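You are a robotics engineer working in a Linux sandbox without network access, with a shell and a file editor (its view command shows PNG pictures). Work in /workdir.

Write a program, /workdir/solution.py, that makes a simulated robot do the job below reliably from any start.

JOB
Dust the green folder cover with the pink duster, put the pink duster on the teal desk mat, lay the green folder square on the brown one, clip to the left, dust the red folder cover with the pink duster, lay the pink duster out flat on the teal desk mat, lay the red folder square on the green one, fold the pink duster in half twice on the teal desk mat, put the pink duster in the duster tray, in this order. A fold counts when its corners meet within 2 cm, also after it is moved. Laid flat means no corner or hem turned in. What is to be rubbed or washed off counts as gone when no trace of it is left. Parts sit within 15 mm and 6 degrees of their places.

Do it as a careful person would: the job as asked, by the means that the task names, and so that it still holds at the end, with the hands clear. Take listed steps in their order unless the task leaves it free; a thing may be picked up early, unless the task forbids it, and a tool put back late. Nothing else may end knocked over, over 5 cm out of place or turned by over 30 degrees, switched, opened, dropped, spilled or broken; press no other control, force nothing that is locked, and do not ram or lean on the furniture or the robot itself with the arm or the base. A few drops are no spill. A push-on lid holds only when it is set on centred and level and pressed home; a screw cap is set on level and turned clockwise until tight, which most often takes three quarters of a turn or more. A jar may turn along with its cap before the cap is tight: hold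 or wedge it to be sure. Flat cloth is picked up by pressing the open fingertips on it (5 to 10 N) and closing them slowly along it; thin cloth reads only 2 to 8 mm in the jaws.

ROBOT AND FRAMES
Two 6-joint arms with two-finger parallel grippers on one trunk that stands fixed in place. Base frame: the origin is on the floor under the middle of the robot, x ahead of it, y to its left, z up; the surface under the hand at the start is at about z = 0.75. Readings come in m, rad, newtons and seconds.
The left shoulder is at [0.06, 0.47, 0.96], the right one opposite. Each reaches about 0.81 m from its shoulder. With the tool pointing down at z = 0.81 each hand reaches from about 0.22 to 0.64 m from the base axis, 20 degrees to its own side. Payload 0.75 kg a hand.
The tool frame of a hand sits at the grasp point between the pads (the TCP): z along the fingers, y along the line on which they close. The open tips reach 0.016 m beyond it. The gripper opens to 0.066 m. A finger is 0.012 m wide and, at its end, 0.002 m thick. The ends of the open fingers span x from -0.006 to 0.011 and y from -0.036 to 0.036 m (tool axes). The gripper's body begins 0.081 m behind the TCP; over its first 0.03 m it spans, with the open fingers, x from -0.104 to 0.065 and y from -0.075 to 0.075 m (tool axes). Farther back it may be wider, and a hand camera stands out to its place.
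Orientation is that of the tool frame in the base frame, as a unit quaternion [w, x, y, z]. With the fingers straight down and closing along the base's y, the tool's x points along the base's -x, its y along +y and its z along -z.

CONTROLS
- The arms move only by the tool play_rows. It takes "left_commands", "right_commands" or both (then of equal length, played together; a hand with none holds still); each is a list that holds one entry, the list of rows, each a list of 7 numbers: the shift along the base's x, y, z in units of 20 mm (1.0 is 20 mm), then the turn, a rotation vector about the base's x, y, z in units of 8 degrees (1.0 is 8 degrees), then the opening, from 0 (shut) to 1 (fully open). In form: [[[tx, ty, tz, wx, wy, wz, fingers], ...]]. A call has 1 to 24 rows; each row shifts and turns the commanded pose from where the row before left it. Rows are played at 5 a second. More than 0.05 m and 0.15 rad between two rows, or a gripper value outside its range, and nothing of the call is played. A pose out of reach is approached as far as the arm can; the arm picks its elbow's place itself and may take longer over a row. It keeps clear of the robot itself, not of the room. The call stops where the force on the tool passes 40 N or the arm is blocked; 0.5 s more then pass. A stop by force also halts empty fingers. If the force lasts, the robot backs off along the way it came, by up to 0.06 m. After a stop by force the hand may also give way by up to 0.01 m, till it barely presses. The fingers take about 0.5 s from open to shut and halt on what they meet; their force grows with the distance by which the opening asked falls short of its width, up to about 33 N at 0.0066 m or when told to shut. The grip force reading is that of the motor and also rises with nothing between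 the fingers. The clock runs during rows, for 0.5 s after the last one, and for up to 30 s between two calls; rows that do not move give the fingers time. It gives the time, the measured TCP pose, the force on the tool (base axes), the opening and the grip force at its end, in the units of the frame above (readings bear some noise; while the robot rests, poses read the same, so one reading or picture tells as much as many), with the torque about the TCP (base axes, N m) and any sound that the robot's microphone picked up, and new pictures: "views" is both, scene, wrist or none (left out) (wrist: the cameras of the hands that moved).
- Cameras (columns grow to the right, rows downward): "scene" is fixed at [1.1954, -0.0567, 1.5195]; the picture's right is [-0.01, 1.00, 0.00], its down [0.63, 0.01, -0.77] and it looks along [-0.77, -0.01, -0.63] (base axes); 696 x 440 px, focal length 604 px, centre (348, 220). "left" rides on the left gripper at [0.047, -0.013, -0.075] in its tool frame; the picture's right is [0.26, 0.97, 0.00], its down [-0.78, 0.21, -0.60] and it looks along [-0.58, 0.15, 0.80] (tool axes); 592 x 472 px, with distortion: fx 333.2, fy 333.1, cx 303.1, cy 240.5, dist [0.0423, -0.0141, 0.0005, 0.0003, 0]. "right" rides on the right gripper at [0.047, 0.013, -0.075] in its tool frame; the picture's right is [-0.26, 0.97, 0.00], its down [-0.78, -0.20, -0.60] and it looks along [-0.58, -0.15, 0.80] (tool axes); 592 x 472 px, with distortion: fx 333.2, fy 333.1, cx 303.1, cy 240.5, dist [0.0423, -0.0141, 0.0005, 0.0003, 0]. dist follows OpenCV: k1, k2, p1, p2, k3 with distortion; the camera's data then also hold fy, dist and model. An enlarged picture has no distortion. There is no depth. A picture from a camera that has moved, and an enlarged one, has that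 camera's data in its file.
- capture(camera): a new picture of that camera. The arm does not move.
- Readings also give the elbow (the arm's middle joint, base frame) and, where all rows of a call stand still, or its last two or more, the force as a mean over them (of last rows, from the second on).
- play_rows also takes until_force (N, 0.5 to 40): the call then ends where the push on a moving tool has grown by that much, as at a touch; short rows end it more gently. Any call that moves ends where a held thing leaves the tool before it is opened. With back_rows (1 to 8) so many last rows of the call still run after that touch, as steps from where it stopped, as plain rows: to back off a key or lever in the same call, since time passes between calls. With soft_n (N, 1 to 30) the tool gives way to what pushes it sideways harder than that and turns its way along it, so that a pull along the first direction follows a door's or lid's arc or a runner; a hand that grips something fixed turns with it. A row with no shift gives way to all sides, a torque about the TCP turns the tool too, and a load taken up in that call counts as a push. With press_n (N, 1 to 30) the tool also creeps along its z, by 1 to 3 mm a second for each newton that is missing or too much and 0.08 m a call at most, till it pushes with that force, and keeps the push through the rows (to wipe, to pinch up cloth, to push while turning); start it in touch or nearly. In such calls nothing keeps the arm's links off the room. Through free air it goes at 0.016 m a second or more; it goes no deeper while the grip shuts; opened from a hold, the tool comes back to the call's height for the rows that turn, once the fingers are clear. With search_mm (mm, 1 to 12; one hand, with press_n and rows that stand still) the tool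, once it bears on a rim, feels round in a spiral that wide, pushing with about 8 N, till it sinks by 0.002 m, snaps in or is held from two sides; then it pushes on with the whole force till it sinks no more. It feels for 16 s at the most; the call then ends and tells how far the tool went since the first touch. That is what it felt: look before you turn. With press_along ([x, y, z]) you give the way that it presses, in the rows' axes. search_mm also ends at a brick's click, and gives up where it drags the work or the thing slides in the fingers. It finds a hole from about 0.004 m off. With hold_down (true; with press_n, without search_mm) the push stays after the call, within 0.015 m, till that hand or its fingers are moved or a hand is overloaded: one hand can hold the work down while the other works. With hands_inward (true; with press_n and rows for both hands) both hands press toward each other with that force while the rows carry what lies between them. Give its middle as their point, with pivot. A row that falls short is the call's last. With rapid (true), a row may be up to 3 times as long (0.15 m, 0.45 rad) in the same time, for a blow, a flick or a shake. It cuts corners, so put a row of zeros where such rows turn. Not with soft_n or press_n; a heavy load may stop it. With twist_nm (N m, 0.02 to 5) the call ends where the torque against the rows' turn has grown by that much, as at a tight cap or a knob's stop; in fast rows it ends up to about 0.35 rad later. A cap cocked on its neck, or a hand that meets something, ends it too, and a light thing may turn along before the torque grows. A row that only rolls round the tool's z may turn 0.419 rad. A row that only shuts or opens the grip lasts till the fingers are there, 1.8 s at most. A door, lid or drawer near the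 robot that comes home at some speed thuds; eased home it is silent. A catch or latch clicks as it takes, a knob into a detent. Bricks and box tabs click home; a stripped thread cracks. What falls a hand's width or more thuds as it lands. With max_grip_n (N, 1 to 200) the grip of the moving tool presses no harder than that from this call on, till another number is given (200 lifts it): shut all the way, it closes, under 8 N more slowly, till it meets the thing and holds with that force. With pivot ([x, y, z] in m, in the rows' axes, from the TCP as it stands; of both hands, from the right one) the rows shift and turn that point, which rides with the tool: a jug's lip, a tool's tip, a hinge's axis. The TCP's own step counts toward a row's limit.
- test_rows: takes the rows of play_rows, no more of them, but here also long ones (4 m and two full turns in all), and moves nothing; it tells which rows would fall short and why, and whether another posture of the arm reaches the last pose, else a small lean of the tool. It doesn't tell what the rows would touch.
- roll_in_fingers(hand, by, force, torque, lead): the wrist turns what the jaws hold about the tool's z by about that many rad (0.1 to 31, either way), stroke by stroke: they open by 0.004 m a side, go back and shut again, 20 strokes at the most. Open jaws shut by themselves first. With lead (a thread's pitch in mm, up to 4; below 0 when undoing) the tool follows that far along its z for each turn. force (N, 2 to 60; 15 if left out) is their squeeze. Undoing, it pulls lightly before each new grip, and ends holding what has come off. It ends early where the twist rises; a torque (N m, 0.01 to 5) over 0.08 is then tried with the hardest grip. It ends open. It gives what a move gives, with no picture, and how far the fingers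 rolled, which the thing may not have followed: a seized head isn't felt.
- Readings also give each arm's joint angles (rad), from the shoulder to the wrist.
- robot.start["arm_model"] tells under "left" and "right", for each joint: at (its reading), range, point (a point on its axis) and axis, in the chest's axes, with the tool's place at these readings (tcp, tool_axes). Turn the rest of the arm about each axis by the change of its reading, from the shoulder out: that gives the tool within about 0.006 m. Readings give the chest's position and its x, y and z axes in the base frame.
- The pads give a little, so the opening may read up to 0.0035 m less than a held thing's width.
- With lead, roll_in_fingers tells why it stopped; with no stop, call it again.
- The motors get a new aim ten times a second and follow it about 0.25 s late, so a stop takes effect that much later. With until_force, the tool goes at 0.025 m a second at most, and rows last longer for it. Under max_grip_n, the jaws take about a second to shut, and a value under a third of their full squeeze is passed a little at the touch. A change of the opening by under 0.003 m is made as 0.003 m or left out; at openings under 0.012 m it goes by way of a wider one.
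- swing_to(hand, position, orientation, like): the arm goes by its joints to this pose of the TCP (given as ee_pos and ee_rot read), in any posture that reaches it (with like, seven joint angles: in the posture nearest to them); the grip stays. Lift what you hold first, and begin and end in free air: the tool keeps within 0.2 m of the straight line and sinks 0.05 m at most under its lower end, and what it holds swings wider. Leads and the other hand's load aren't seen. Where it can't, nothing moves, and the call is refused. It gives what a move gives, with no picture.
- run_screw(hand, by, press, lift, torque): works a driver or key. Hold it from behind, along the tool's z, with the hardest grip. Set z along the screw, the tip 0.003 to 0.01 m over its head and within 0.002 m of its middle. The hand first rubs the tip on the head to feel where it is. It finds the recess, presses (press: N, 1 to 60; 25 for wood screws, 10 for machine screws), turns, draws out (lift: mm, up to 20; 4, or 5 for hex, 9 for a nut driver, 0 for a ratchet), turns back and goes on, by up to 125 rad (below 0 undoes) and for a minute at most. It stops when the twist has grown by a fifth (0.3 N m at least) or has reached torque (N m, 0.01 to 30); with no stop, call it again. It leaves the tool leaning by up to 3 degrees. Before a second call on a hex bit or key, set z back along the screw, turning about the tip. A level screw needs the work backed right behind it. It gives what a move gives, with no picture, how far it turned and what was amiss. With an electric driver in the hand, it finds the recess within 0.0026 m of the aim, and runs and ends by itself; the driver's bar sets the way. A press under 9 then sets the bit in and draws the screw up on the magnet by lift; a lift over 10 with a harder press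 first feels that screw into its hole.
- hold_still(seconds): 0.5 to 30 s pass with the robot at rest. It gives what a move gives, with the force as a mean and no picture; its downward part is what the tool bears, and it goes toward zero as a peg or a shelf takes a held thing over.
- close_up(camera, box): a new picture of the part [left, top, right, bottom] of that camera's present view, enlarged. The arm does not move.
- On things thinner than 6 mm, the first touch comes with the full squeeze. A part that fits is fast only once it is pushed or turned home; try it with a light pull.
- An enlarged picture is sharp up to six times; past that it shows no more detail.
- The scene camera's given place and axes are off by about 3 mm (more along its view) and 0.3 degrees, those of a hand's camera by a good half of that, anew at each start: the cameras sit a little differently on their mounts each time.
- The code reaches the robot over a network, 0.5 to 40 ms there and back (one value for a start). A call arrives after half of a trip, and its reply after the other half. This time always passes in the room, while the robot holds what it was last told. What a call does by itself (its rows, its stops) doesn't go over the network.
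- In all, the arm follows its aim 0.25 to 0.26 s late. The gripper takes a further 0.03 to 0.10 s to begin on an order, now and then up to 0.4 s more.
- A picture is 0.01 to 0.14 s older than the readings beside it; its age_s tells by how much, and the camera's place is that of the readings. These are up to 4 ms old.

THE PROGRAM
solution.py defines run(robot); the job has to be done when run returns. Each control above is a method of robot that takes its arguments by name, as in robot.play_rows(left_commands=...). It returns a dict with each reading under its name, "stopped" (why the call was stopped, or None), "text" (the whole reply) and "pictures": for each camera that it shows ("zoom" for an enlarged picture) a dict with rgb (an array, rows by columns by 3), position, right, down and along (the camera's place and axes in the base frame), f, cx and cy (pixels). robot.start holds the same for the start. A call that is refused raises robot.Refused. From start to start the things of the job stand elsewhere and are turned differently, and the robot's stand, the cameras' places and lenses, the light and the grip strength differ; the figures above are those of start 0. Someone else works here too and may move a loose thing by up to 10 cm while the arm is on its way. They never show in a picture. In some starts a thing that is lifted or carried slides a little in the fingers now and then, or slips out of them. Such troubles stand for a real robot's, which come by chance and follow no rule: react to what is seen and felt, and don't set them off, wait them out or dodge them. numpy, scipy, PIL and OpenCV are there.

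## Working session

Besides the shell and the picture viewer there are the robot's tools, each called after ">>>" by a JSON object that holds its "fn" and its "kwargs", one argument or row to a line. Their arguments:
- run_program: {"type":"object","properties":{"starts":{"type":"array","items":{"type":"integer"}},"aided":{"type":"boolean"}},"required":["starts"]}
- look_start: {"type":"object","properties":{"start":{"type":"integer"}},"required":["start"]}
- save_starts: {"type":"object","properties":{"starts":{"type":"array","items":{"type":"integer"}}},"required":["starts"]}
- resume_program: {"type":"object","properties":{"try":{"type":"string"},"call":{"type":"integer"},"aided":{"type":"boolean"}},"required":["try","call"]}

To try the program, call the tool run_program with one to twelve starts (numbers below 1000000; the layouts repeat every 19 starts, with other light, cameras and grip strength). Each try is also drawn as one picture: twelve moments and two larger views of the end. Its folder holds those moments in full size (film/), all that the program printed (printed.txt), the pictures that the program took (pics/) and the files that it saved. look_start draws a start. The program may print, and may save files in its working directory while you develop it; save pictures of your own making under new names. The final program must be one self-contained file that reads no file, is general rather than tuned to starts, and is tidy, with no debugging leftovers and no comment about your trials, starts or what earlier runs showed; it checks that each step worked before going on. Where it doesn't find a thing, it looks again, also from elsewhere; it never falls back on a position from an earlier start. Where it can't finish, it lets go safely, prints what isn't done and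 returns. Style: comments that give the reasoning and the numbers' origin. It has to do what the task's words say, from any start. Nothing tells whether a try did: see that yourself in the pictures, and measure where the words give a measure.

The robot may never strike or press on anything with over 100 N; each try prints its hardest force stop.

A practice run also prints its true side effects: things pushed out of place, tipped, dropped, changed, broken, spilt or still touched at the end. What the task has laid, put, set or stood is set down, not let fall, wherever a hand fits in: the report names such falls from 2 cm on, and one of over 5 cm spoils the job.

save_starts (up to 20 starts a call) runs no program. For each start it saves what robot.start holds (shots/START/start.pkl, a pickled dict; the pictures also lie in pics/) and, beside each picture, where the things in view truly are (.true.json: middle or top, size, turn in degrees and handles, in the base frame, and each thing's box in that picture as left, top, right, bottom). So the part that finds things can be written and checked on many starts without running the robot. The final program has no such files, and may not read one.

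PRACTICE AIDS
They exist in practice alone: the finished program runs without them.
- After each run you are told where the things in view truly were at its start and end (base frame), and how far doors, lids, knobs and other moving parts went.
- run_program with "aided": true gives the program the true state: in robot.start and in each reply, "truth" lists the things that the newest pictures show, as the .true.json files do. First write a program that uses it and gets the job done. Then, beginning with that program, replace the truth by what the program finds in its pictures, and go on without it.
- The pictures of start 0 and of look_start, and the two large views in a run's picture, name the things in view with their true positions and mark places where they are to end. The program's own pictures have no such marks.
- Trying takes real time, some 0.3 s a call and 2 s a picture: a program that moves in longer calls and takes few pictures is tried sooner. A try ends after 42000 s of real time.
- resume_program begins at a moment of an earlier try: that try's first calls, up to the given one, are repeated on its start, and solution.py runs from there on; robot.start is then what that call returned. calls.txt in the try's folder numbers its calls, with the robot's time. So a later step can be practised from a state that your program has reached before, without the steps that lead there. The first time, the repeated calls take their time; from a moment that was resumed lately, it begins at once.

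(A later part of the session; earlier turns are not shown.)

```bash
cd /workdir; sed -n 760,1080p dev/m_job.py
```

```text
def push(hand, point, direction, distance, rot, opening, covered=0.0):
    """Push a folder by that point of its top edge with the fingertips. They first feel how high its top is,
    or that of what covers it, so that they keep to the upper half of its edge and off what lies beneath."""
    top = point + direction * 0.07 + covered * Z
    # With its wrist within 0.2 m of its shoulder the hand would meet its own arm, so there it leans away.
    outward = at_height(point - direction * 0.030 - SHOULDER[hand.side], 0)
    rot = turn(np.cross(Z, unit(outward)), max(0.2 - np.linalg.norm(outward), 0) / (HAND + TIP)) @ rot
    play(hand.path().to(top + 0.11 * Z, rot, opening).to(top + 0.035 * Z, rot, step=0.025))
    steer((hand, top + 0.016 * Z, rot))
    steer((hand, top + 0.006 * Z, rot), step=0.008)
    feel_down(hand, 0.004, 3, 8)
    point = point + Z * (np.clip(hand.tip[2] - top[2], -0.007, 0.007) - 0.006)
    start = point - direction * 0.030
    play(hand.path().to(top + 0.04 * Z, step=0.025).to(at_height(start, top[2] + 0.034), step=0.025))
    steer((hand, start + 0.014 * Z, rot))
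    steer((hand, start + 0.003 * Z + 0.008 * direction, rot), step=0.008)
    # The finger's side is 7 mm from its middle.
    steer((hand, point - direction * 0.011, rot), step=0.010)
    if distance > 0.012:
        # Most of the way in one go: creeping along, a folder catches on the hinge seam of the one beneath.
        steer((hand, point + direction * (distance - 0.011), rot), step=0.025)
    steer((hand, point + direction * (distance - 0.007), rot), step=0.010)
    play(hand.path().by(-direction * 0.03 + 0.01 * Z, step=0.015).by(0.11 * Z))


class Folders:
    """Takes the folders off the tray and lays them on the stack."""

    def __init__(self, desk):
        self.desk, self.left, self.right = desk, desk.left, desk.right
        self.stack_top = self.beneath = self.tray = self.taken_from = None
        self.sloping = None                         # the right hand's bearings at a folder's tab
        self.slid = {"green": 0.0, "red": 0.0}      # how far each has been pushed out over what it lies on
        self.tray_drawn = self.dropped = False
        self.missed = {"green": 0, "red": 0}        # how often the jaws have not got it whole

    def push_spine(self, colour, folder, distance, hold_tray):
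        """Push the folder to the right; returns where it then lies. The tray is light and goes along with
        the red folder, which lies right on it, unless the right hand's lower fingertip stands against its wall."""
        _, rot, _ = tab_grip(folder, 0)
        pusher = pointing(np.degrees(folder.yaw) - 90)
        paths = [self.left.path().to(folder.at(-0.05, 0.15, 0.20), pusher, JAW)]
        wall = folder.at(-0.04, self.slid[colour] - FOLDER_SIZE[1] / 2 - TAB, -FOLDER_THICKNESS - 0.025)
        block = wall - 0.005 * folder.left + upper_side(rot) * JAW / 2
        if hold_tray:
            self.right.go_by(self.sloping or self.right.upright)
            away = (0.05 + self.slid[colour]) * folder.left
            paths.append(self.right.path().to(block - away - 0.04 * folder.left + 0.10 * Z, rot, JAW).to(block - away + 0.015 * Z, rot, step=0.025))
        play(*paths)
        if self.desk.has_moved(colour, folder):
            raise Failed(f"the {colour} folder was moved")
        if hold_tray:
            steer((self.right, block - 0.025 * folder.left + 0.003 * Z, rot))
            steer((self.right, block, rot), step=0.008)
        # A push slanted toward the robot, through the folder's middle, keeps it from drifting out of reach.
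        spine = folder.at(0.014, FOLDER_SIZE[1] / 2)
        push(self.left, spine, level(folder.middle - spine), distance, pusher, JAW)
        log("slid", at=folder) #D
        if hold_tray:
            play(self.right.path().by(-0.08 * folder.left + 0.008 * Z, step=0.015))
        park(self.left, self.right)
        return self.desk.find(colour, folder.middle[2], to_right(folder, distance))

    def slide_out(self, colour, folder):
        """Slide the folder until a finger fits under its tab and the right hand reaches there; returns where it
        then lies. At first the green one overhangs the red one by 28 mm, and the red one lies flush with the tray."""
        goal = min((0.046 if colour == "red" else 0.032) + 0.006 * self.missed[colour], 0.058)
        for farther in np.arange(0, 0.055, 0.002):
            if self.right.reaches(*tab_grip(to_right(folder, goal - self.slid[colour] + farther), 0)[:2]):
                break
        if colour == "green":
            # Its middle stays 3 cm inside the red one, so that it cannot tip.
            goal = min(goal + farther, 0.068)
        elif farther > 0.007 and not self.tray_drawn:
            # Pushed out farther, the red one would ride up the finger at the tray; so the tray first goes along.
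            folder, self.tray_drawn = self.push_spine(colour, folder, farther, False), True
        short = 0.0
        for _ in range(3):
            distance = goal - self.slid[colour]
            if distance < 0.007:
                break
            was, folder = folder, self.push_spine(colour, folder, distance + short, colour == "red")
            gained = np.clip(-was.local(folder.middle)[1], 0, distance + 0.03)
            self.slid[colour] += gained
            short = np.clip(short + distance - gained, 0, 0.010)
        return folder

    def take_bearings(self, colour, folder, doubt, reach):
        """Correct the right hand's readings by where its camera sees the folder.
        Sloping, the hand is up to 3 cm from where it would be by its upright bearings."""
        hand = self.right
        rotation, shift, support = fit_camera_to_folder(hand.view(), colour, folder, hand.tcp, doubt, reach)
        note("# bearings", support, mm(shift), np.degrees(Rotation.from_matrix(rotation).as_rotvec()).round(1)) #D
        keep("V1" if reach > 40 else "V2", hand.view(), dict(folder=folder.__dict__, colour=colour)) #D
        if support >= 80:
            hand.correct(rotation, shift)
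            self.sloping = hand.bearings

    def pick(self, colour, folder):
        """Take the folder by its tab, deeper after each miss, and lift it."""
        hand, aim = self.right, to_right(folder, -0.003 * self.missed[colour])
        tip, rot, snug = tab_grip(aim, 0)
        back = -rot[:, 2]
        hand.go_by(self.sloping or hand.upright)
        play(hand.path().to(tip + 0.11 * back + 0.07 * Z, rot, snug + 0.015), views="wrist")
        if self.desk.has_moved(colour, folder):
            raise Failed(f"the {colour} folder was moved")
        self.take_bearings(colour, folder, (0.012, 0.06), 70)
        play(hand.path().to(tip + 0.11 * back, rot, step=0.025), views="wrist")
        self.take_bearings(colour, folder, (0.004, 0.015), 16)
        steer((hand, tip + 0.065 * back, rot), step=0.015)
        steer((hand, tip + 0.02 * back, rot), step=0.012)
        steer((hand, tip, rot), step=0.010)
        log("tab", at=folder) #D
        path, lag = hand.path().to(grip=snug, rows=2), np.clip(hand.aim - hand.tip, -0.012, 0.012)
        for share in np.linspace(0, 1, 8)[1:]:
            tip, rot, snug = tab_grip(aim, share)
            path.to(tip + lag + 0.010 * Z, rot, snug - 0.004, step=0.015)
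        self.taken_from = folder
        play(path.to(grip=0).to(rows=3), max_grip_n=200)
        log("raised", at=folder) #D
        if not 0.009 < hand.width < 0.020:
            self.missed[colour] += 1
            raise Failed(f"the {colour} folder is not in the jaws")
        hand.holding = True
        play(hand.path().by(0.055 * Z - 0.015 * folder.left, step=0.02))

    def carry_over(self, place):
        tip, rot, _ = tab_grip(place, 1)
        play(self.right.path().to(at_height(tip, max(self.right.aim[2], tip[2] + 0.08)), rot, step=0.03))
        log("carried", at=place) #D

    def put(self, place):
        """Set the spine down first, then lower the tab, which ends overhanging, with the lower finger free.
        In this posture the hand may truly be 25 mm lower than it reads. So the jaws open wide enough for
        the lower finger to meet the desk before the upper one levers the folder up, and go down in steps."""
        hand = self.right
        tip, rot, _ = tab_grip(place, 1)
        steer((hand, tip + 0.04 * Z, rot), step=0.015)
        lag = np.clip(hand.aim - hand.tip, -0.012, 0.012)
        play(hand.path().to(tip + lag + 0.004 * Z, rot, step=0.008))
        hand.holding, self.taken_from = False, None
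        path = hand.path()
        for share in np.linspace(1, 0, 8)[1:]:
            tip, rot, snug = tab_grip(place, share)
            more = 0.014 * (1 - share)
            path.to(tip + lag + upper_side(rot) * more / 2 + 0.010 * Z, rot, snug + 0.006 + more, step=0.012)
        play(path)
        feel_down(hand, 0.006, 6, 6.5)
        log("lowered", at=place) #D
        path = hand.path().to(at_height(hand.aim, hand.tip[2] + 0.007), rows=2)
        play(path.by(-0.07 * place.left, step=0.012).by(0.10 * Z - 0.015 * place.left))
        park(hand)

    def put_back(self):
        """Lay the folder in the jaws down where it was taken from."""
        place = self.taken_from
        self.carry_over(place)
        self.put(place)

    def square(self, colour, onto, near):
        """Push the folder by its edges until it lies square on the one beneath; returns its pose."""
        under = self.beneath
        place = under.moved(0, 0, z=FOLDER_THICKNESS)
        folder = self.desk.find(colour, place.middle[2], near)
        extra = {}      # for each way of pushing, by how much it has fallen short
        for attempt in range(14):
            log("square", at=place) #D
            ahead, left, _ = folder.local(place.middle)
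            point, outward, dragged = self.desk.protrusion(onto, under)
            note("# protrudes", round(dragged * 1000), outward.round()) #D
            if dragged > 0.010 and attempt < 9:
                # It has taken the lower one along, which is pushed back.
                rot = pointing(np.degrees(under.yaw) + 90 * (abs(outward @ under.left) > 0.5))
                push(self.right, point, -outward, dragged, rot, 0.03, FOLDER_THICKNESS)
                folder = folder.moved(*(-outward * dragged)[:2])
                if outward @ under.left > 0.5 and left + dragged > 0.012:
                    # It has caught on the lower one's hinge seam, and needs a run-up to get over that.
                    push(self.right, folder.at(0, FOLDER_SIZE[1] / 2), -folder.left, 0.025, rot, JAW)
                    folder = to_right(folder, 0.025)
                park(self.right)
                folder = self.desk.find(colour, place.middle[2], folder)
                continue
            twist = place.yaw - folder.yaw
            if np.hypot(ahead, left) > 0.13:
                raise Failed(f"the {colour} folder is not on the stack")
            # Well inside the 15 mm and 6 degrees allowed, which leaves room for the camera's error.
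            slack = 1.0 if attempt < 4 else 1.6
            if np.hypot(ahead, left) < 0.006 * slack and abs(twist) < np.radians(2.4) * slack:
                return folder
            if abs(ahead) > abs(left) + 0.12 * abs(twist):
                way, direction = ("ahead", np.sign(ahead)), np.sign(ahead) * folder.ahead
                point, distance = folder.middle - direction * FOLDER_SIZE[0] / 2, abs(ahead)
                rot, opening = pointing(np.degrees(folder.yaw)), JAW
            else:
                # A push off the middle turns the folder; 0.027 m2 is its gyration about the pushed edge.
                # The step at the tab's end is avoided.
                station = np.clip(0.027 * twist / (left or 1e-6), -0.14, 0.14)
                station = max(station, 0.016) if station > -0.004 else min(station, -0.024)
                distance = left + station * twist
                way, direction = ("left", np.sign(distance)), np.sign(distance) * folder.left
                tab = TAB if station < 0 < distance else 0.0
                point, distance = folder.at(station, 0) - direction * (FOLDER_SIZE[1] / 2 + tab), abs(distance)
                rot, opening = pointing(np.degrees(folder.yaw) + 90), 0.0
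            push(self.right, point, direction, max(distance + extra.get(way, 0), 0.001), rot, opening)
            park(self.right)
            pushed, folder = folder.local(point), self.desk.find(colour, place.middle[2], folder.moved(*(direction * distance)[:2]))
            extra[way] = extra.get(way, 0) + np.clip(distance - (folder.at(*pushed) - point) @ direction, -0.005, 0.005)
        raise Failed(f"the {colour} folder does not lie square")

    def stack(self, colour, height, onto, onto_height):
        """Lay the folder on the top of the stack. Called again, it goes on from where the folder then is."""
        if self.stack_top is None:
            self.stack_top = self.desk.find(onto, onto_height, self.desk.mat.moved(0, -0.335))
        folder = self.desk.find(colour, height)
        if np.linalg.norm((folder.middle - self.stack_top.middle)[:2]) > 0.15:
            if self.tray is None:
                self.tray = to_right(folder, -0.012)
            # Only on the tray is there room for a finger beneath it.
            if self.dropped and folder.middle[1] < self.tray.middle[1] - 0.15:
                raise Failed(f"the {colour} folder has fallen where it cannot be picked up")
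            folder = self.slide_out(colour, folder)
            self.stack_top = self.desk.find(onto, onto_height, self.stack_top)
            self.pick(colour, folder)
            self.carry_over(self.beside_stack())
            # The carried folder hides and shades much of the stack, so only a large move is believed.
            self.stack_top = self.desk.follow(onto, self.stack_top, 0.025)
            self.put(self.beside_stack())
        # The bottom of the stack may stay where it is now; a folder that has shifted on it is pushed back.
        self.beneath = self.desk.follow(onto, self.stack_top, 0.008 if onto == "brown" else 0.030)
        self.stack_top = self.square(colour, onto, to_right(self.beneath, OVERHANG))

    def keep_square(self):
        """Square the stack again if its top has been knocked askew since it was laid."""
        was = self.stack_top
        now = self.desk.find("red", was.middle[2], was)
        if np.linalg.norm(now.middle - was.middle) < 0.008 and abs(now.yaw - was.yaw) < np.radians(3):
            return
        # If the stack has moved as a whole, nothing shows under its top, and it is left alone.
        for depth, colour in enumerate(("green", "brown"), 1):
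            if self.desk.protrusion(colour, now.moved(0, 0, z=-depth * FOLDER_THICKNESS))[2] > 0.010:
                self.stack_top = self.square("red", "green", now)
                return

    def replace_tray(self):
        """If the tray has gone along with the red folder, draw it back by its left wall."""
        for _ in range(3):
            tray = self.desk.find("pale", TRAY_TOP, self.tray)
            off = tray.local(self.tray.middle)[1]
            log("tray", at=tray) #D
            if off < 0.025:
                return
            push(self.left, tray.at(0, TRAY_SIZE[1] / 2 - 0.004), tray.left, min(off - 0.010, 0.06), pointing(np.degrees(tray.yaw) - 90), JAW)
            park(self.left)

    def beside_stack(self):
        return to_right(self.stack_top.moved(0, 0, z=FOLDER_THICKNESS), OVERHANG)


# ----------------------------------------------------------------------------- the job

# The tops of the folders: brown on another one, red on the tray, and green on red.
BROWN_TOP, RED_TOP, GREEN_TOP = TABLE_TOP + 2 * FOLDER_THICKNESS, TRAY_TOP + FOLDER_THICKNESS, TRAY_TOP + 2 * FOLDER_THICKNESS


def let_go_safely(duster, folders):
    """After a step has gone wrong: set down what is held and take the hands clear."""
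    if folders.taken_from is not None and duster.right.holding:
        if duster.right.width > 0.009:
            folders.put_back()
        else:
            folders.dropped = True
    folders.taken_from = None
    duster.set_down()
    for hand in duster.hands:
        # A sloping hand may have a finger under a folder, so it draws back before it rises.
        sloping = hand.rot[2, 2] > -0.65
        path = hand.path().to(hand.tip + 0.006 * Z, grip=max(hand.grip, 0.05 if sloping else 0.03), rows=3)
        play(path.by(-0.07 * level(hand.rot[:, 2]) if sloping else 0.05 * Z, step=0.015))
    park(*duster.hands)


def run(robot):
    desk = Desk(robot, Hand(robot, LEFT), Hand(robot, RIGHT))
    duster, folders = Duster(desk), Folders(desk)
    G["job"] = duster #D
    steps = {
        "clear the view": lambda: park(*duster.hands),
        "find the desk mat": desk.find_mat,
        "dust the green cover": lambda: duster.dust("green", GREEN_TOP),
        "put the duster on the mat": duster.lay_flat,
        "lay the green folder on the brown one": lambda: folders.stack("green", GREEN_TOP, "brown", BROWN_TOP),
        "dust the red cover": lambda: duster.dust("red", RED_TOP),
        "lay the duster out flat": duster.lay_flat,
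        "lay the red folder on the green one": lambda: folders.stack("red", RED_TOP, "green", BROWN_TOP + FOLDER_THICKNESS),
        "put the tray back in its place": folders.replace_tray,
        "fold the duster twice": lambda: duster.fold_twice(folders.stack_top),
        "put the duster in the tray": lambda: duster.into_tray(folders.tray),
        "leave the stack square": folders.keep_square,
    }
    steps = choose(steps, duster, folders) #D
    for index, (name, step) in enumerate(steps.items()):
        for _ in range(3):
            note("###", name) #D
            try:
                step()
                break
            except (Failed, robot.Refused) as trouble:
                note(traceback.format_exc()) #D
                print(f"Could not {name}: {trouble}")
            for _ in range(3):
                try:
                    let_go_safely(duster, folders)
                    break
                except (Failed, robot.Refused) as trouble:
                    print(f"While taking the hands clear: {trouble}")
        else:
            print("Not done: " + "; ".join(list(steps)[index:]) + ".")
            return
    print("Done.")
```

```bash
cd /workdir; cat runs/025_start7014/printed.txt | head -30; n=$(grep -n '### fold the duster twice' runs/025_start7014/trace.txt | head -1 | cut -d: -f1); sed -n "$n,\$p" runs/025_start7014/trace.txt | cut -c1-200 | head -130
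```

```text
Could not fold the duster twice: the folded duster's end did not come up whole
Could not fold the duster twice: the duster's corners could not be picked up
Could not fold the duster twice: the duster's corners could not be picked up
Not done: fold the duster twice; put the duster in the tray; leave the stack square.
### fold the duster twice
## laid [[301 -1 758] [315 -290 758] [579 -286 760] [567 10 764]] 0.99 0.764 
# err laid short=2 filled=1.01 [-3 -2] [-4 -7] [3 -7] [1 -2]
## find from_scene teal [446 -143 754] 2.1 0.99
## scene [[301 -1 758] [315 -290 758] [579 -286 760] [567 10 764]] 0.99 0.764 
# err scene [-3 -2] [-4 -7] [3 -7] [1 -2]
hover:887 t=485.9 l [309 -34 869] e=[-1 -7 2] ln=9 F=[0 -2 3] w=65.7 g=0  
hover:887 t=485.9 r [319 -281 867] e=[-3 0 -1] ln=9 F=[0 1 4] w=65.4 g=0  
# moved? teal [0 0 0] 0.99
# cal left 72 [-1 0 0] [ 0.   0.1 -0. ]
# cal right 97 [0 0 0] [ 0.   0.  -0.1]
## wrist [[301 -1 758] [315 -290 758] [579 -286 760] [567 10 764]] 0.99 0.764 
# err wrist [0 6] [0 -2]
pinch:893 t=487.2 l [312 -23 809] e=[-2 -5 2] ln=9 F=[1 -3 4] w=31.6 g=0  
pinch:893 t=487.2 r [325 -276 807] e=[-1 0 -1] ln=9 F=[1 1 5] w=31.6 g=0  
# off low left [-2 -5 52] w 31.6
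# off low right [-1 0 49] w 31.6
pinch:895 t=488.4 l [315 -19 780] e=[-2 -6 2] ln=9 F=[0 -2 3] w=31.6 g=0  
pinch:895 t=488.4 r [327 -276 779] e=[0 -1 -1] ln=9 F=[2 0 3] w=31.6 g=0  
pinch:896 t=489.7 l [315 -18 761] e=[-1 -5 3] ln=9 F=[-1 2 4] w=31.6 g=0  
pinch:896 t=489.7 r [326 -276 762] e=[0 -2 0] ln=9 F=[-1 -1 15] w=31.9 g=1  
# off down left [1 1 3] w 31.6
# off down right [0 -1 4] w 31.9
pinch:901 t=493.4 l [318 -18 760] e=[2 -5 2] ln=10 F=[-1 2 9] w=2.8 g=22  
pinch:901 t=493.4 r [326 -276 761] e=[0 -1 0] ln=9 F=[-2 -1 9] w=2.8 g=21  
# off shut left [4 1 3] w 2.8
# off shut right [0 0 4] w 2.8
pinch:906 t=494.7 l [324 -14 788] e=[-6 3 -17] ln=9 F=[-1 0 -5] w=2.8 g=21  
pinch:906 t=494.7 r [329 -280 804] e=[-9 -5 -2] ln=7 F=[-2 1 -5] w=2.5 g=21  
# off lifted left [10 4 31] w 2.8
# off lifted right [3 -4 47] w 2.5
first_fold:1172 t=495.9 l [326 -20 886] e=[-4 -3 -19] ln=9 F=[0 0 -4] w=2.8 g=21  
first_fold:1172 t=495.9 r [330 -279 902] e=[-8 -4 -5] ln=7 F=[-2 0 -4] w=2.5 g=21  
first_fold:1173 t=498.0 l [277 -59 1060] e=[3 -7 -4] ln=20 F=[-5 15 -6] w=2.5 g=21  
first_fold:1173 t=498.0 r [332 -306 1067] e=[1 1 3] ln=8 F=[6 3 4] w=2.5 g=21  
first_fold:1174 t=502.1 l [507 -3 832] e=[-4 -4 -5] ln=21 F=[-10 10 1] w=2.5 g=21  
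first_fold:1174 t=502.1 r [561 -256 833] e=[-7 -2 -3] ln=7 F=[-12 -5 1] w=2.5 g=22  
first_fold:1175 t=504.5 l [347 -40 805] e=[4 -4 3] ln=9 F=[2 -3 2] w=2.5 g=21  
first_fold:1175 t=504.5 r [398 -295 800] e=[-3 -4 -2] ln=7 F=[8 3 -4] w=2.5 g=21  
## bottom [[335 -25 814] [397 -303 806] [342 -318 763] [280 -30 757]] 0.58 0.814 
# err bottom [-2 6] [-6 2]
first_fold:1192 t=506.1 l [300 -53 774] e=[2 1 -2] ln=9 F=[-5 14 2] w=2.5 g=21  
first_fold:1192 t=506.1 r [353 -309 782] e=[-2 -3 1] ln=9 F=[7 4 -4] w=2.5 g=21  
first_fold:1193 t=507.1 l [302 -57 767] e=[2 1 -2] ln=9 F=[-2 6 2] w=2.5 g=21  
first_fold:1193 t=507.1 r [354 -307 774] e=[0 -1 8] ln=10 F=[3 0 4] w=2.5 g=21  
# off placed left [0 0 0] w 2.5
# off placed right [2 3 7] w 2.5
## placed [[289 -43 777] [354 -316 779] [342 -318 763] [280 -30 757]] 0.52 0.781 
let_go:914 t=509.2 l [288 -60 841] e=[3 2 -18] ln=9 F=[-1 4 -4] w=31.6 g=0  
let_go:914 t=509.2 r [333 -314 853] e=[-6 -5 -3] ln=9 F=[-1 -1 -5] w=31.6 g=0  
## fold1 [[277 -44 763] [340 -323 767] [341 -318 761] [280 -30 757]] 0.52 0.772 
park:703 t=512.0 l [163 212 1023] e=[3 -8 3] ln=1 F=[3 -6 2] w=66.0 g=0  
park:703 t=512.0 r [161 -223 1022] e=[1 -3 2] ln=1 F=[-2 -6 -4] w=66.0 g=0  
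## strip [[277 -44 763] [340 -323 767] [341 -318 761] [280 -30 757]] 0.52 0.772 
# err strip [-4 -8] [-5 -13]
second_fol:1220 t=515.4 r [305 -154 894] e=[-2 -3 -1] ln=21 F=[6 7 -1] w=66.0 g=0  
# cal right 97 [2 5 3] [-1.1  0.9  0.4]
## rehearse [[277 -44 763] [340 -323 767] [341 -318 761] [280 -30 757]] 0.52 0.772 
hover:887 t=518.0 r [308 -29 876] e=[-2 1 5] ln=16 F=[1 2 4] w=66.0 g=0  
# cal right 99 [-3 -3 -1] [ 0.5 -0.8  0.5]
# hem -5.2 0.94
## look2 [[277 -44 763] [340 -323 767] [341 -318 761] [280 -30 757]] 0.52 0.772 
pinch:893 t=519.2 r [346 -39 809] e=[-5 -3 -2] ln=17 F=[-8 -14 2] w=42.2 g=0  
# off low right [-5 -3 48] w 42.2
## low [[277 -44 763] [340 -323 767] [341 -318 761] [280 -30 757]] 0.52 0.772 
pinch:895 t=520.4 r [354 -32 788] e=[-2 0 4] ln=15 F=[2 2 3] w=42.2 g=0  
pinch:896 t=521.7 r [351 -36 768] e=[-2 0 8] ln=16 F=[-5 -7 8] w=42.2 g=0  
# off down right [0 -1 7] w 42.2
## down [[276 -44 763] [340 -323 767] [341 -318 761] [280 -30 757]] 0.52 0.772 
pinch:901 t=524.4 r [349 -54 766] e=[-12 19 5] ln=14 F=[5 18 9] w=9.0 g=20  
# off shut right [-2 -19 5] w 9.0
## shut [[282 -42 775] [341 -323 767] [341 -318 761] [290 -29 762]] 0.49 0.787 
pinch:906 t=525.8 r [346 -76 790] e=[-5 -10 -20] ln=18 F=[0 -1 -5] w=8.1 g=20  
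# off lifted right [-5 -40 29] w 8.1
## lifted [[284 -50 783] [341 -323 767] [341 -318 761] [300 -36 773]] 0.46 0.804 
put_back:918 t=526.7 r [347 -59 788] e=[-2 -5 -3] ln=15 F=[0 -2 2] w=8.1 g=21  
let_go:914 t=528.9 r [342 -41 859] e=[-2 -8 -23] ln=16 F=[0 -1 -5] w=42.2 g=0  
park:703 t=532.4 r [161 -219 1019] e=[1 1 -1] ln=1 F=[2 7 4] w=66.0 g=0  
Traceback (most recent call last):
  File "solution.py" line 1739 in run
    step()
    ~~~~^^
  File "solution.py" line 1730 in <lambda>
    "fold the duster twice": lambda: duster.fold_twice(folders.stack_top),
                                     ~~~~~~~~~~~~~~~~~^^^^^^^^^^^^^^^^^^^
  File "solution.py" line 1325 in fold_twice
    self.packet = self.second_fold(self.first_fold(stack))
                  ~~~~~~~~~~~~~~~~^^^^^^^^^^^^^^^^^^^^^^^^
  File "solution.py" line 1235 in second_fold
    raise Failed("the folded duster's end did not come up whole")
<run_path>.Failed: the folded duster's end did not come up whole

let_go_saf:1712 t=534.3 l [165 207 1081] e=[2 -4 2] ln=0 F=[-2 6 -5] w=66.0 g=0  
let_go_saf:1712 t=536.2 r [159 -220 1068] e=[-2 -2 -7] ln=2 F=[-1 -3 -5] w=66.0 g=0  
park:703 t=537.9 l [167 214 1023] e=[7 -6 3] ln=0 F=[4 -6 2] w=66.0 g=0  
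park:703 t=537.9 r [163 -219 1017] e=[3 1 -3] ln=1 F=[3 6 3] w=66.0 g=0  
### fold the duster twice
## laid [[277 -41 764] [341 -323 767] [341 -318 761] [291 -29 757]] 0.51 0.784 
# err laid short=143 filled=1.05 [-5 -6] [-9 -17] [128 11] [102 21]
## find from_scene teal [446 -143 754] 2.0 0.88
## scene [[277 -41 764] [341 -323 767] [341 -318 761] [291 -29 757]] 0.51 0.784 
# err scene [-5 -6] [-9 -17] [128 11] [102 21]
hover:887 t=541.3 l [286 -71 864] e=[-1 -3 -3] ln=6 F=[-1 1 1] w=66.0 g=0  
hover:887 t=541.3 r [338 -321 867] e=[-2 2 1] ln=5 F=[1 2 2] w=66.0 g=0  
# moved? teal [0 0 0] 0.88
# cal left 56 [-1 0 0] [0.2 0.1 0.3]
# cal right 102 [3 -2 -1] [ 0.5 -0.2 -0.9]
## wrist [[277 -41 764] [341 -323 767] [341 -318 761] [291 -29 757]] 0.51 0.784 
# err wrist [1 6] [0 0]
pinch:893 t=542.7 l [296 -73 808] e=[-1 -4 2] ln=7 F=[2 -3 4] w=32.5 g=0  
pinch:893 t=542.7 r [347 -307 807] e=[-1 -2 1] ln=5 F=[1 1 4] w=32.5 g=0  
# off low left [-1 -4 52] w 32.5
# off low right [-1 -2 51] w 32.5
pinch:895 t=543.9 l [298 -69 779] e=[0 -5 2] ln=7 F=[1 -3 2] w=32.5 g=0  
pinch:895 t=543.9 r [348 -305 778] e=[-1 -1 1] ln=5 F=[2 0 3] w=32.5 g=0  
pinch:896 t=545.0 l [298 -68 763] e=[0 -5 6] ln=7 F=[0 -2 5] w=32.5 g=0  
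pinch:896 t=545.0 r [349 -305 764] e=[-1 0 5] ln=5 F=[-3 -2 21] w=31.3 g=0  
# off down left [1 0 7] w 32.5
# off down right [0 1 7] w 31.3
pinch:901 t=553.9 l [305 -67 763] e=[8 -3 6] ln=7 F=[-3 9 9] w=4.0 g=7  
pinch:901 t=553.9 r [349 -304 765] e=[0 0 7] ln=6 F=[1 0 10] w=5.0 g=19  
# off shut left [8 2 7] w 4.0
# off shut right [1 1 9] w 5.0
pinch:906 t=555.2 l [312 -64 796] e=[-5 0 -12] ln=6 F=[-4 8 -2] w=3.4 g=6  
pinch:906 t=555.2 r [351 -306 807] e=[-11 -4 -3] ln=4 F=[-1 1 -5] w=3.7 g=16  
# off lifted left [15 5 39] w 3.4
# off lifted right [2 0 51] w 3.7
put_back:918 t=556.7 l [308 -63 766] e=[3 4 -13] ln=7 F=[7 -14 -2] w=3.4 g=6  
put_back:918 t=556.7 r [347 -306 777] e=[-2 -2 7] ln=7 F=[2 1 3] w=3.7 g=16  
let_go:914 t=558.8 l [289 -66 848] e=[-1 4 -21] ln=6 F=[0 0 -4] w=32.2 g=0  
```

```bash
cd /workdir; cat tmp/times.py; python tmp/times.py 025 | tail -30; ls -la --time-style=full-iso runs/025_start*/trace.txt | awk '{print $7,$9}'; ls runs/025_start7011 | head; ls runs/025_start7011/pics | wc -l; wc -l runs/025_start7011/calls.txt; nproc; grep -l "did not come up whole" runs/0[12]*/printed.txt; ls -d runs/0[12]* | sed 's/_start.*//' | uniq -c
```

```text
import re,glob,sys
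for f in sorted(glob.glob(f'runs/{sys.argv[1]}_*/trace.txt')):
    t=open(f).read(); o=f[14:18]; prev=0
    for part in t.split('### ')[1:]:
        ts=re.findall(r' t=(\S+)',part); name=part.split('\n')[0]
        if ts:
            o+=f" {''.join(w[0] for w in name.split())[:4]}:{float(ts[-1])-prev:.0f}"; prev=float(ts[-1])
        if name.startswith('dust'): o+=f"({part.count('# dust')})"
    print(o)
7011 ctv:4 dtgc:122(1) ptdo:13 ltgf:72 dtrc:128(1) ltdo:14 ltrf:99 ftdt:59 ptdi:27
7014 ctv:4 dtgc:121(1) ptdo:13 ltgf:103 dtrc:129(1) ltdo:15 ltrf:97 ftdt:56 ftdt:136 ftdt:118
7016 ctv:4 dtgc:126(1) ptdo:13 ltgf:122 dtrc:126(1) ltdo:13 ltrf:117 ftdt:63 ptdi:26
7017 ctv:4 dtgc:138(1) ptdo:14 ltgf:110 dtrc:116(0) dtrc:6(0) dtrc:6(0)
7020 ctv:4 dtgc:208(3) ptdo:14 ltgf:111 dtrc:242(4) ltdo:13 ltrf:148 ftdt:60 ptdi:25
7026 ctv:4 dtgc:133(1) ptdo:43 ltgf:127 dtrc:150(1) ltdo:14 ltrf:117 ftdt:60 ptdi:26
7027 ctv:4 dtgc:137(1) ptdo:14 ltgf:145 dtrc:177(1) ltdo:14 ltrf:167 ftdt:59 ptdi:29
7031 ctv:4 dtgc:126(1) ptdo:13 ltgf:88 dtrc:220(2) ltdo:37 ltrf:169 pttb:55 ftdt:112 ftdt:14 ftdt:14
7040 ctv:4 dtgc:123(1) ptdo:14 ltgf:115 ltgf:227 dtrc:131(1) ltdo:14 ltrf:108 ftdt:60 ptdi:24 ltss:8
7041 ctv:4 dtgc:153(1) ptdo:14 ltgf:87 dtrc:146(1) ltdo:13 ltrf:152 pttb:18 ftdt:58 ptdi:27
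7043 ctv:4 dtgc:162(1) ptdo:15 ltgf:144 dtrc:153(1) ltdo:14 ltrf:215 pttb:19 ftdt:64 ptdi:27
7048 ctv:4 dtgc:141(1) ptdo:14 ltgf:107 dtrc:164(1) ltdo:14 ltrf:153 pttb:19 ftdt:84 ptdi:28
10:14:49.734096757 runs/025_start7011/trace.txt
11:26:29.130549362 runs/025_start7014/trace.txt
10:30:11.254130438 runs/025_start7016/trace.txt
09:38:27.357304176 runs/025_start7017/trace.txt
11:38:19.426279858 runs/025_start7020/trace.txt
10:38:32.278148750 runs/025_start7026/trace.txt
11:00:43.434197403 runs/025_start7027/trace.txt
11:35:19.538273283 runs/025_start7031/trace.txt
10:53:19.274181169 runs/025_start7040/trace.txt
10:45:16.314163517 runs/025_start7041/trace.txt
11:06:01.970209045 runs/025_start7043/trace.txt
10:53:21.290181243 runs/025_start7048/trace.txt
calls.txt
film
film.png
pics
printed.txt
solution.py
trace.txt
v001_wrist_left.pkl
v001_wrist_left.png
v002_wrist_right.pkl
408
416 runs/025_start7011/calls.txt
2
runs/025_start7014/printed.txt
     10 runs/010
      8 runs/011
     10 runs/012
     12 runs/015
     12 runs/016
     12 runs/017
     12 runs/018
     12 runs/019
     12 runs/020
      1 runs/021
     12 runs/022
     12 runs/023
     12 runs/024
     12 runs/025
```

```bash
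cd /workdir; ls runs/025_start7014/v*.png | sed -n '/look2/,$p' | head -24; cat tmp/s.py
```

```text
runs/025_start7014/v043_look2_right.png
runs/025_start7014/v044_low_right.png
runs/025_start7014/v045_laid_scene.png
runs/025_start7014/v046_wrist_left.png
runs/025_start7014/v047_wrist_right.png
runs/025_start7014/v048_wrist_left.png
runs/025_start7014/v049_wrist_right.png
runs/025_start7014/v050_wrist_left.png
runs/025_start7014/v051_wrist_right.png
runs/025_start7014/v052_wrist_left.png
runs/025_start7014/v053_wrist_right.png
runs/025_start7014/v054_wrist_left.png
runs/025_start7014/v055_wrist_right.png
runs/025_start7014/v056_wrist_left.png
runs/025_start7014/v057_wrist_right.png
runs/025_start7014/v058_laid_scene.png
runs/025_start7014/v059_wrist_left.png
runs/025_start7014/v060_wrist_right.png
runs/025_start7014/v061_wrist_left.png
runs/025_start7014/v062_wrist_right.png
runs/025_start7014/v063_wrist_left.png
runs/025_start7014/v064_wrist_right.png
runs/025_start7014/v065_wrist_left.png
runs/025_start7014/v066_wrist_right.png
exec(open('/workdir/dev/lib.py').read())
# usage: s.py cols scale file...
fs=sum([sorted(glob.glob(a)) for a in sys.argv[3:]],[]); print([f.split('/')[1][-4:]+f.split('/')[-1][:12] for f in fs])
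sheet([cv2.imread(f)[...,::-1] for f in fs],int(sys.argv[1]),k=float(sys.argv[2]))
```

```bash
cd /workdir; python tmp/s.py 2 1 runs/025_start7014/v04[3-6]*.png; grep -h "^# hem \|# off down right\|# off lifted right" runs/02[345]_*/trace.txt | grep -A2 "^# hem " | grep -v '^--' | paste - - - | cut -c1-120 | head -50
```

```text
['7014v043_look2_r', '7014v044_low_rig', '7014v045_laid_sc', '7014v046_wrist_l']
# hem 3.8 0.95	# off down right [-1 -1 2] w 42.2	# off lifted right [0 -35 17] w 4.6
# hem 0.8 0.94	# off down right [2 3 7] w 42.0	# off lifted right [2 -35 19] w 4.6
# hem 3.3 0.94	# off down right [0 3 5] w 42.4	# off lifted right [-8 -36 27] w 4.3
# hem -0.2 0.93	# off down right [-2 -1 3] w 42.2	# off lifted right [-4 -35 26] w 4.6
# hem 2.8 0.96	# off down right [2 0 3] w 41.9	# off lifted right [2 -36 19] w 4.6
# hem 1.8 0.93	# off down right [-1 0 3] w 42.0	# off lifted right [-8 -39 22] w 4.6
# hem 2.3 0.95	# off down right [2 4 6] w 42.5	# off lifted right [-7 -34 25] w 5.9
# hem 1.8 0.93	# off down right [0 1 6] w 41.6	# off lifted right [-2 -38 25] w 3.8
# hem 0.8 0.88	# off down right [-1 0 3] w 41.6	# off lifted right [5 -32 19] w 4.4
# hem -0.2 0.88	# off down right [0 -1 3] w 42.0	# off lifted right [0 -33 22] w 4.8
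# hem 4.8 0.94	# off down right [1 0 2] w 42.4	# off lifted right [5 -34 14] w 6.1
# hem -0.7 0.92	# off down right [0 1 5] w 41.8	# off lifted right [2 -33 24] w 4.3
# hem 1.8 0.95	# off down right [1 3 6] w 42.4	# off lifted right [-7 -35 23] w 4.6
# hem 2.3 0.95	# off down right [1 4 7] w 41.6	# off lifted right [4 -34 22] w 4.2
# hem 0.3 0.93	# off down right [1 2 7] w 42.2	# off lifted right [3 -34 27] w 4.1
# hem 3.3 0.95	# off down right [3 3 5] w 41.6	# off lifted right [-1 -39 28] w 4.1
# hem 3.3 0.93	# off down right [2 3 7] w 42.2	# off lifted right [2 -32 27] w 4.2
# hem 2.3 0.93	# off down right [1 -1 3] w 41.6	# off lifted right [-1 -32 20] w 6.2
# hem 2.3 0.95	# off down right [2 3 8] w 41.8	# off lifted right [6 -31 24] w 4.0
# hem 1.3 0.93	# off down right [1 -2 2] w 41.8	# off lifted right [-7 -40 25] w 6.1
# hem -0.7 0.93	# off down right [2 2 7] w 41.9	# off lifted right [1 -33 21] w 4.0
# hem 1.8 0.95	# off down right [1 -1 3] w 42.3	# off lifted right [3 -32 20] w 4.6
# hem 1.8 0.95	# off down right [-1 -1 2] w 42.0	# off lifted right [0 -33 17] w 4.3
# hem -5.2 0.94	# off down right [0 -1 7] w 42.2	# off lifted right [-5 -40 29] w 8.1
# hem 0.3 0.94	# off down right [1 0 5] w 42.1	# off lifted right [-2 -35 27] w 4.3
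# hem 2.3 0.94	# off down right [4 3 7] w 42.1	# off lifted right [-1 -41 26] w 4.3
# hem -2.2 0.93	# off down right [1 -2 6] w 41.7	# off lifted right [-2 -34 26] w 4.4
# hem 0.8 0.93	# off down right [2 1 7] w 41.5	# off lifted right [3 -33 31] w 4.1
# hem -1.2 0.95	# off down right [0 -1 3] w 41.9	# off lifted right [-6 -41 22] w 4.5
# hem -0.7 0.93	# off down right [0 -1 4] w 41.6	# off lifted right [2 -39 23] w 4.2
# hem 0.8 0.95	# off down right [1 0 8] w 41.8	# off lifted right [1 -32 25] w 4.3
# hem 1.3 0.95	# off down right [4 0 6] w 42.0	# off lifted right [2 -34 22] w 4.1
```

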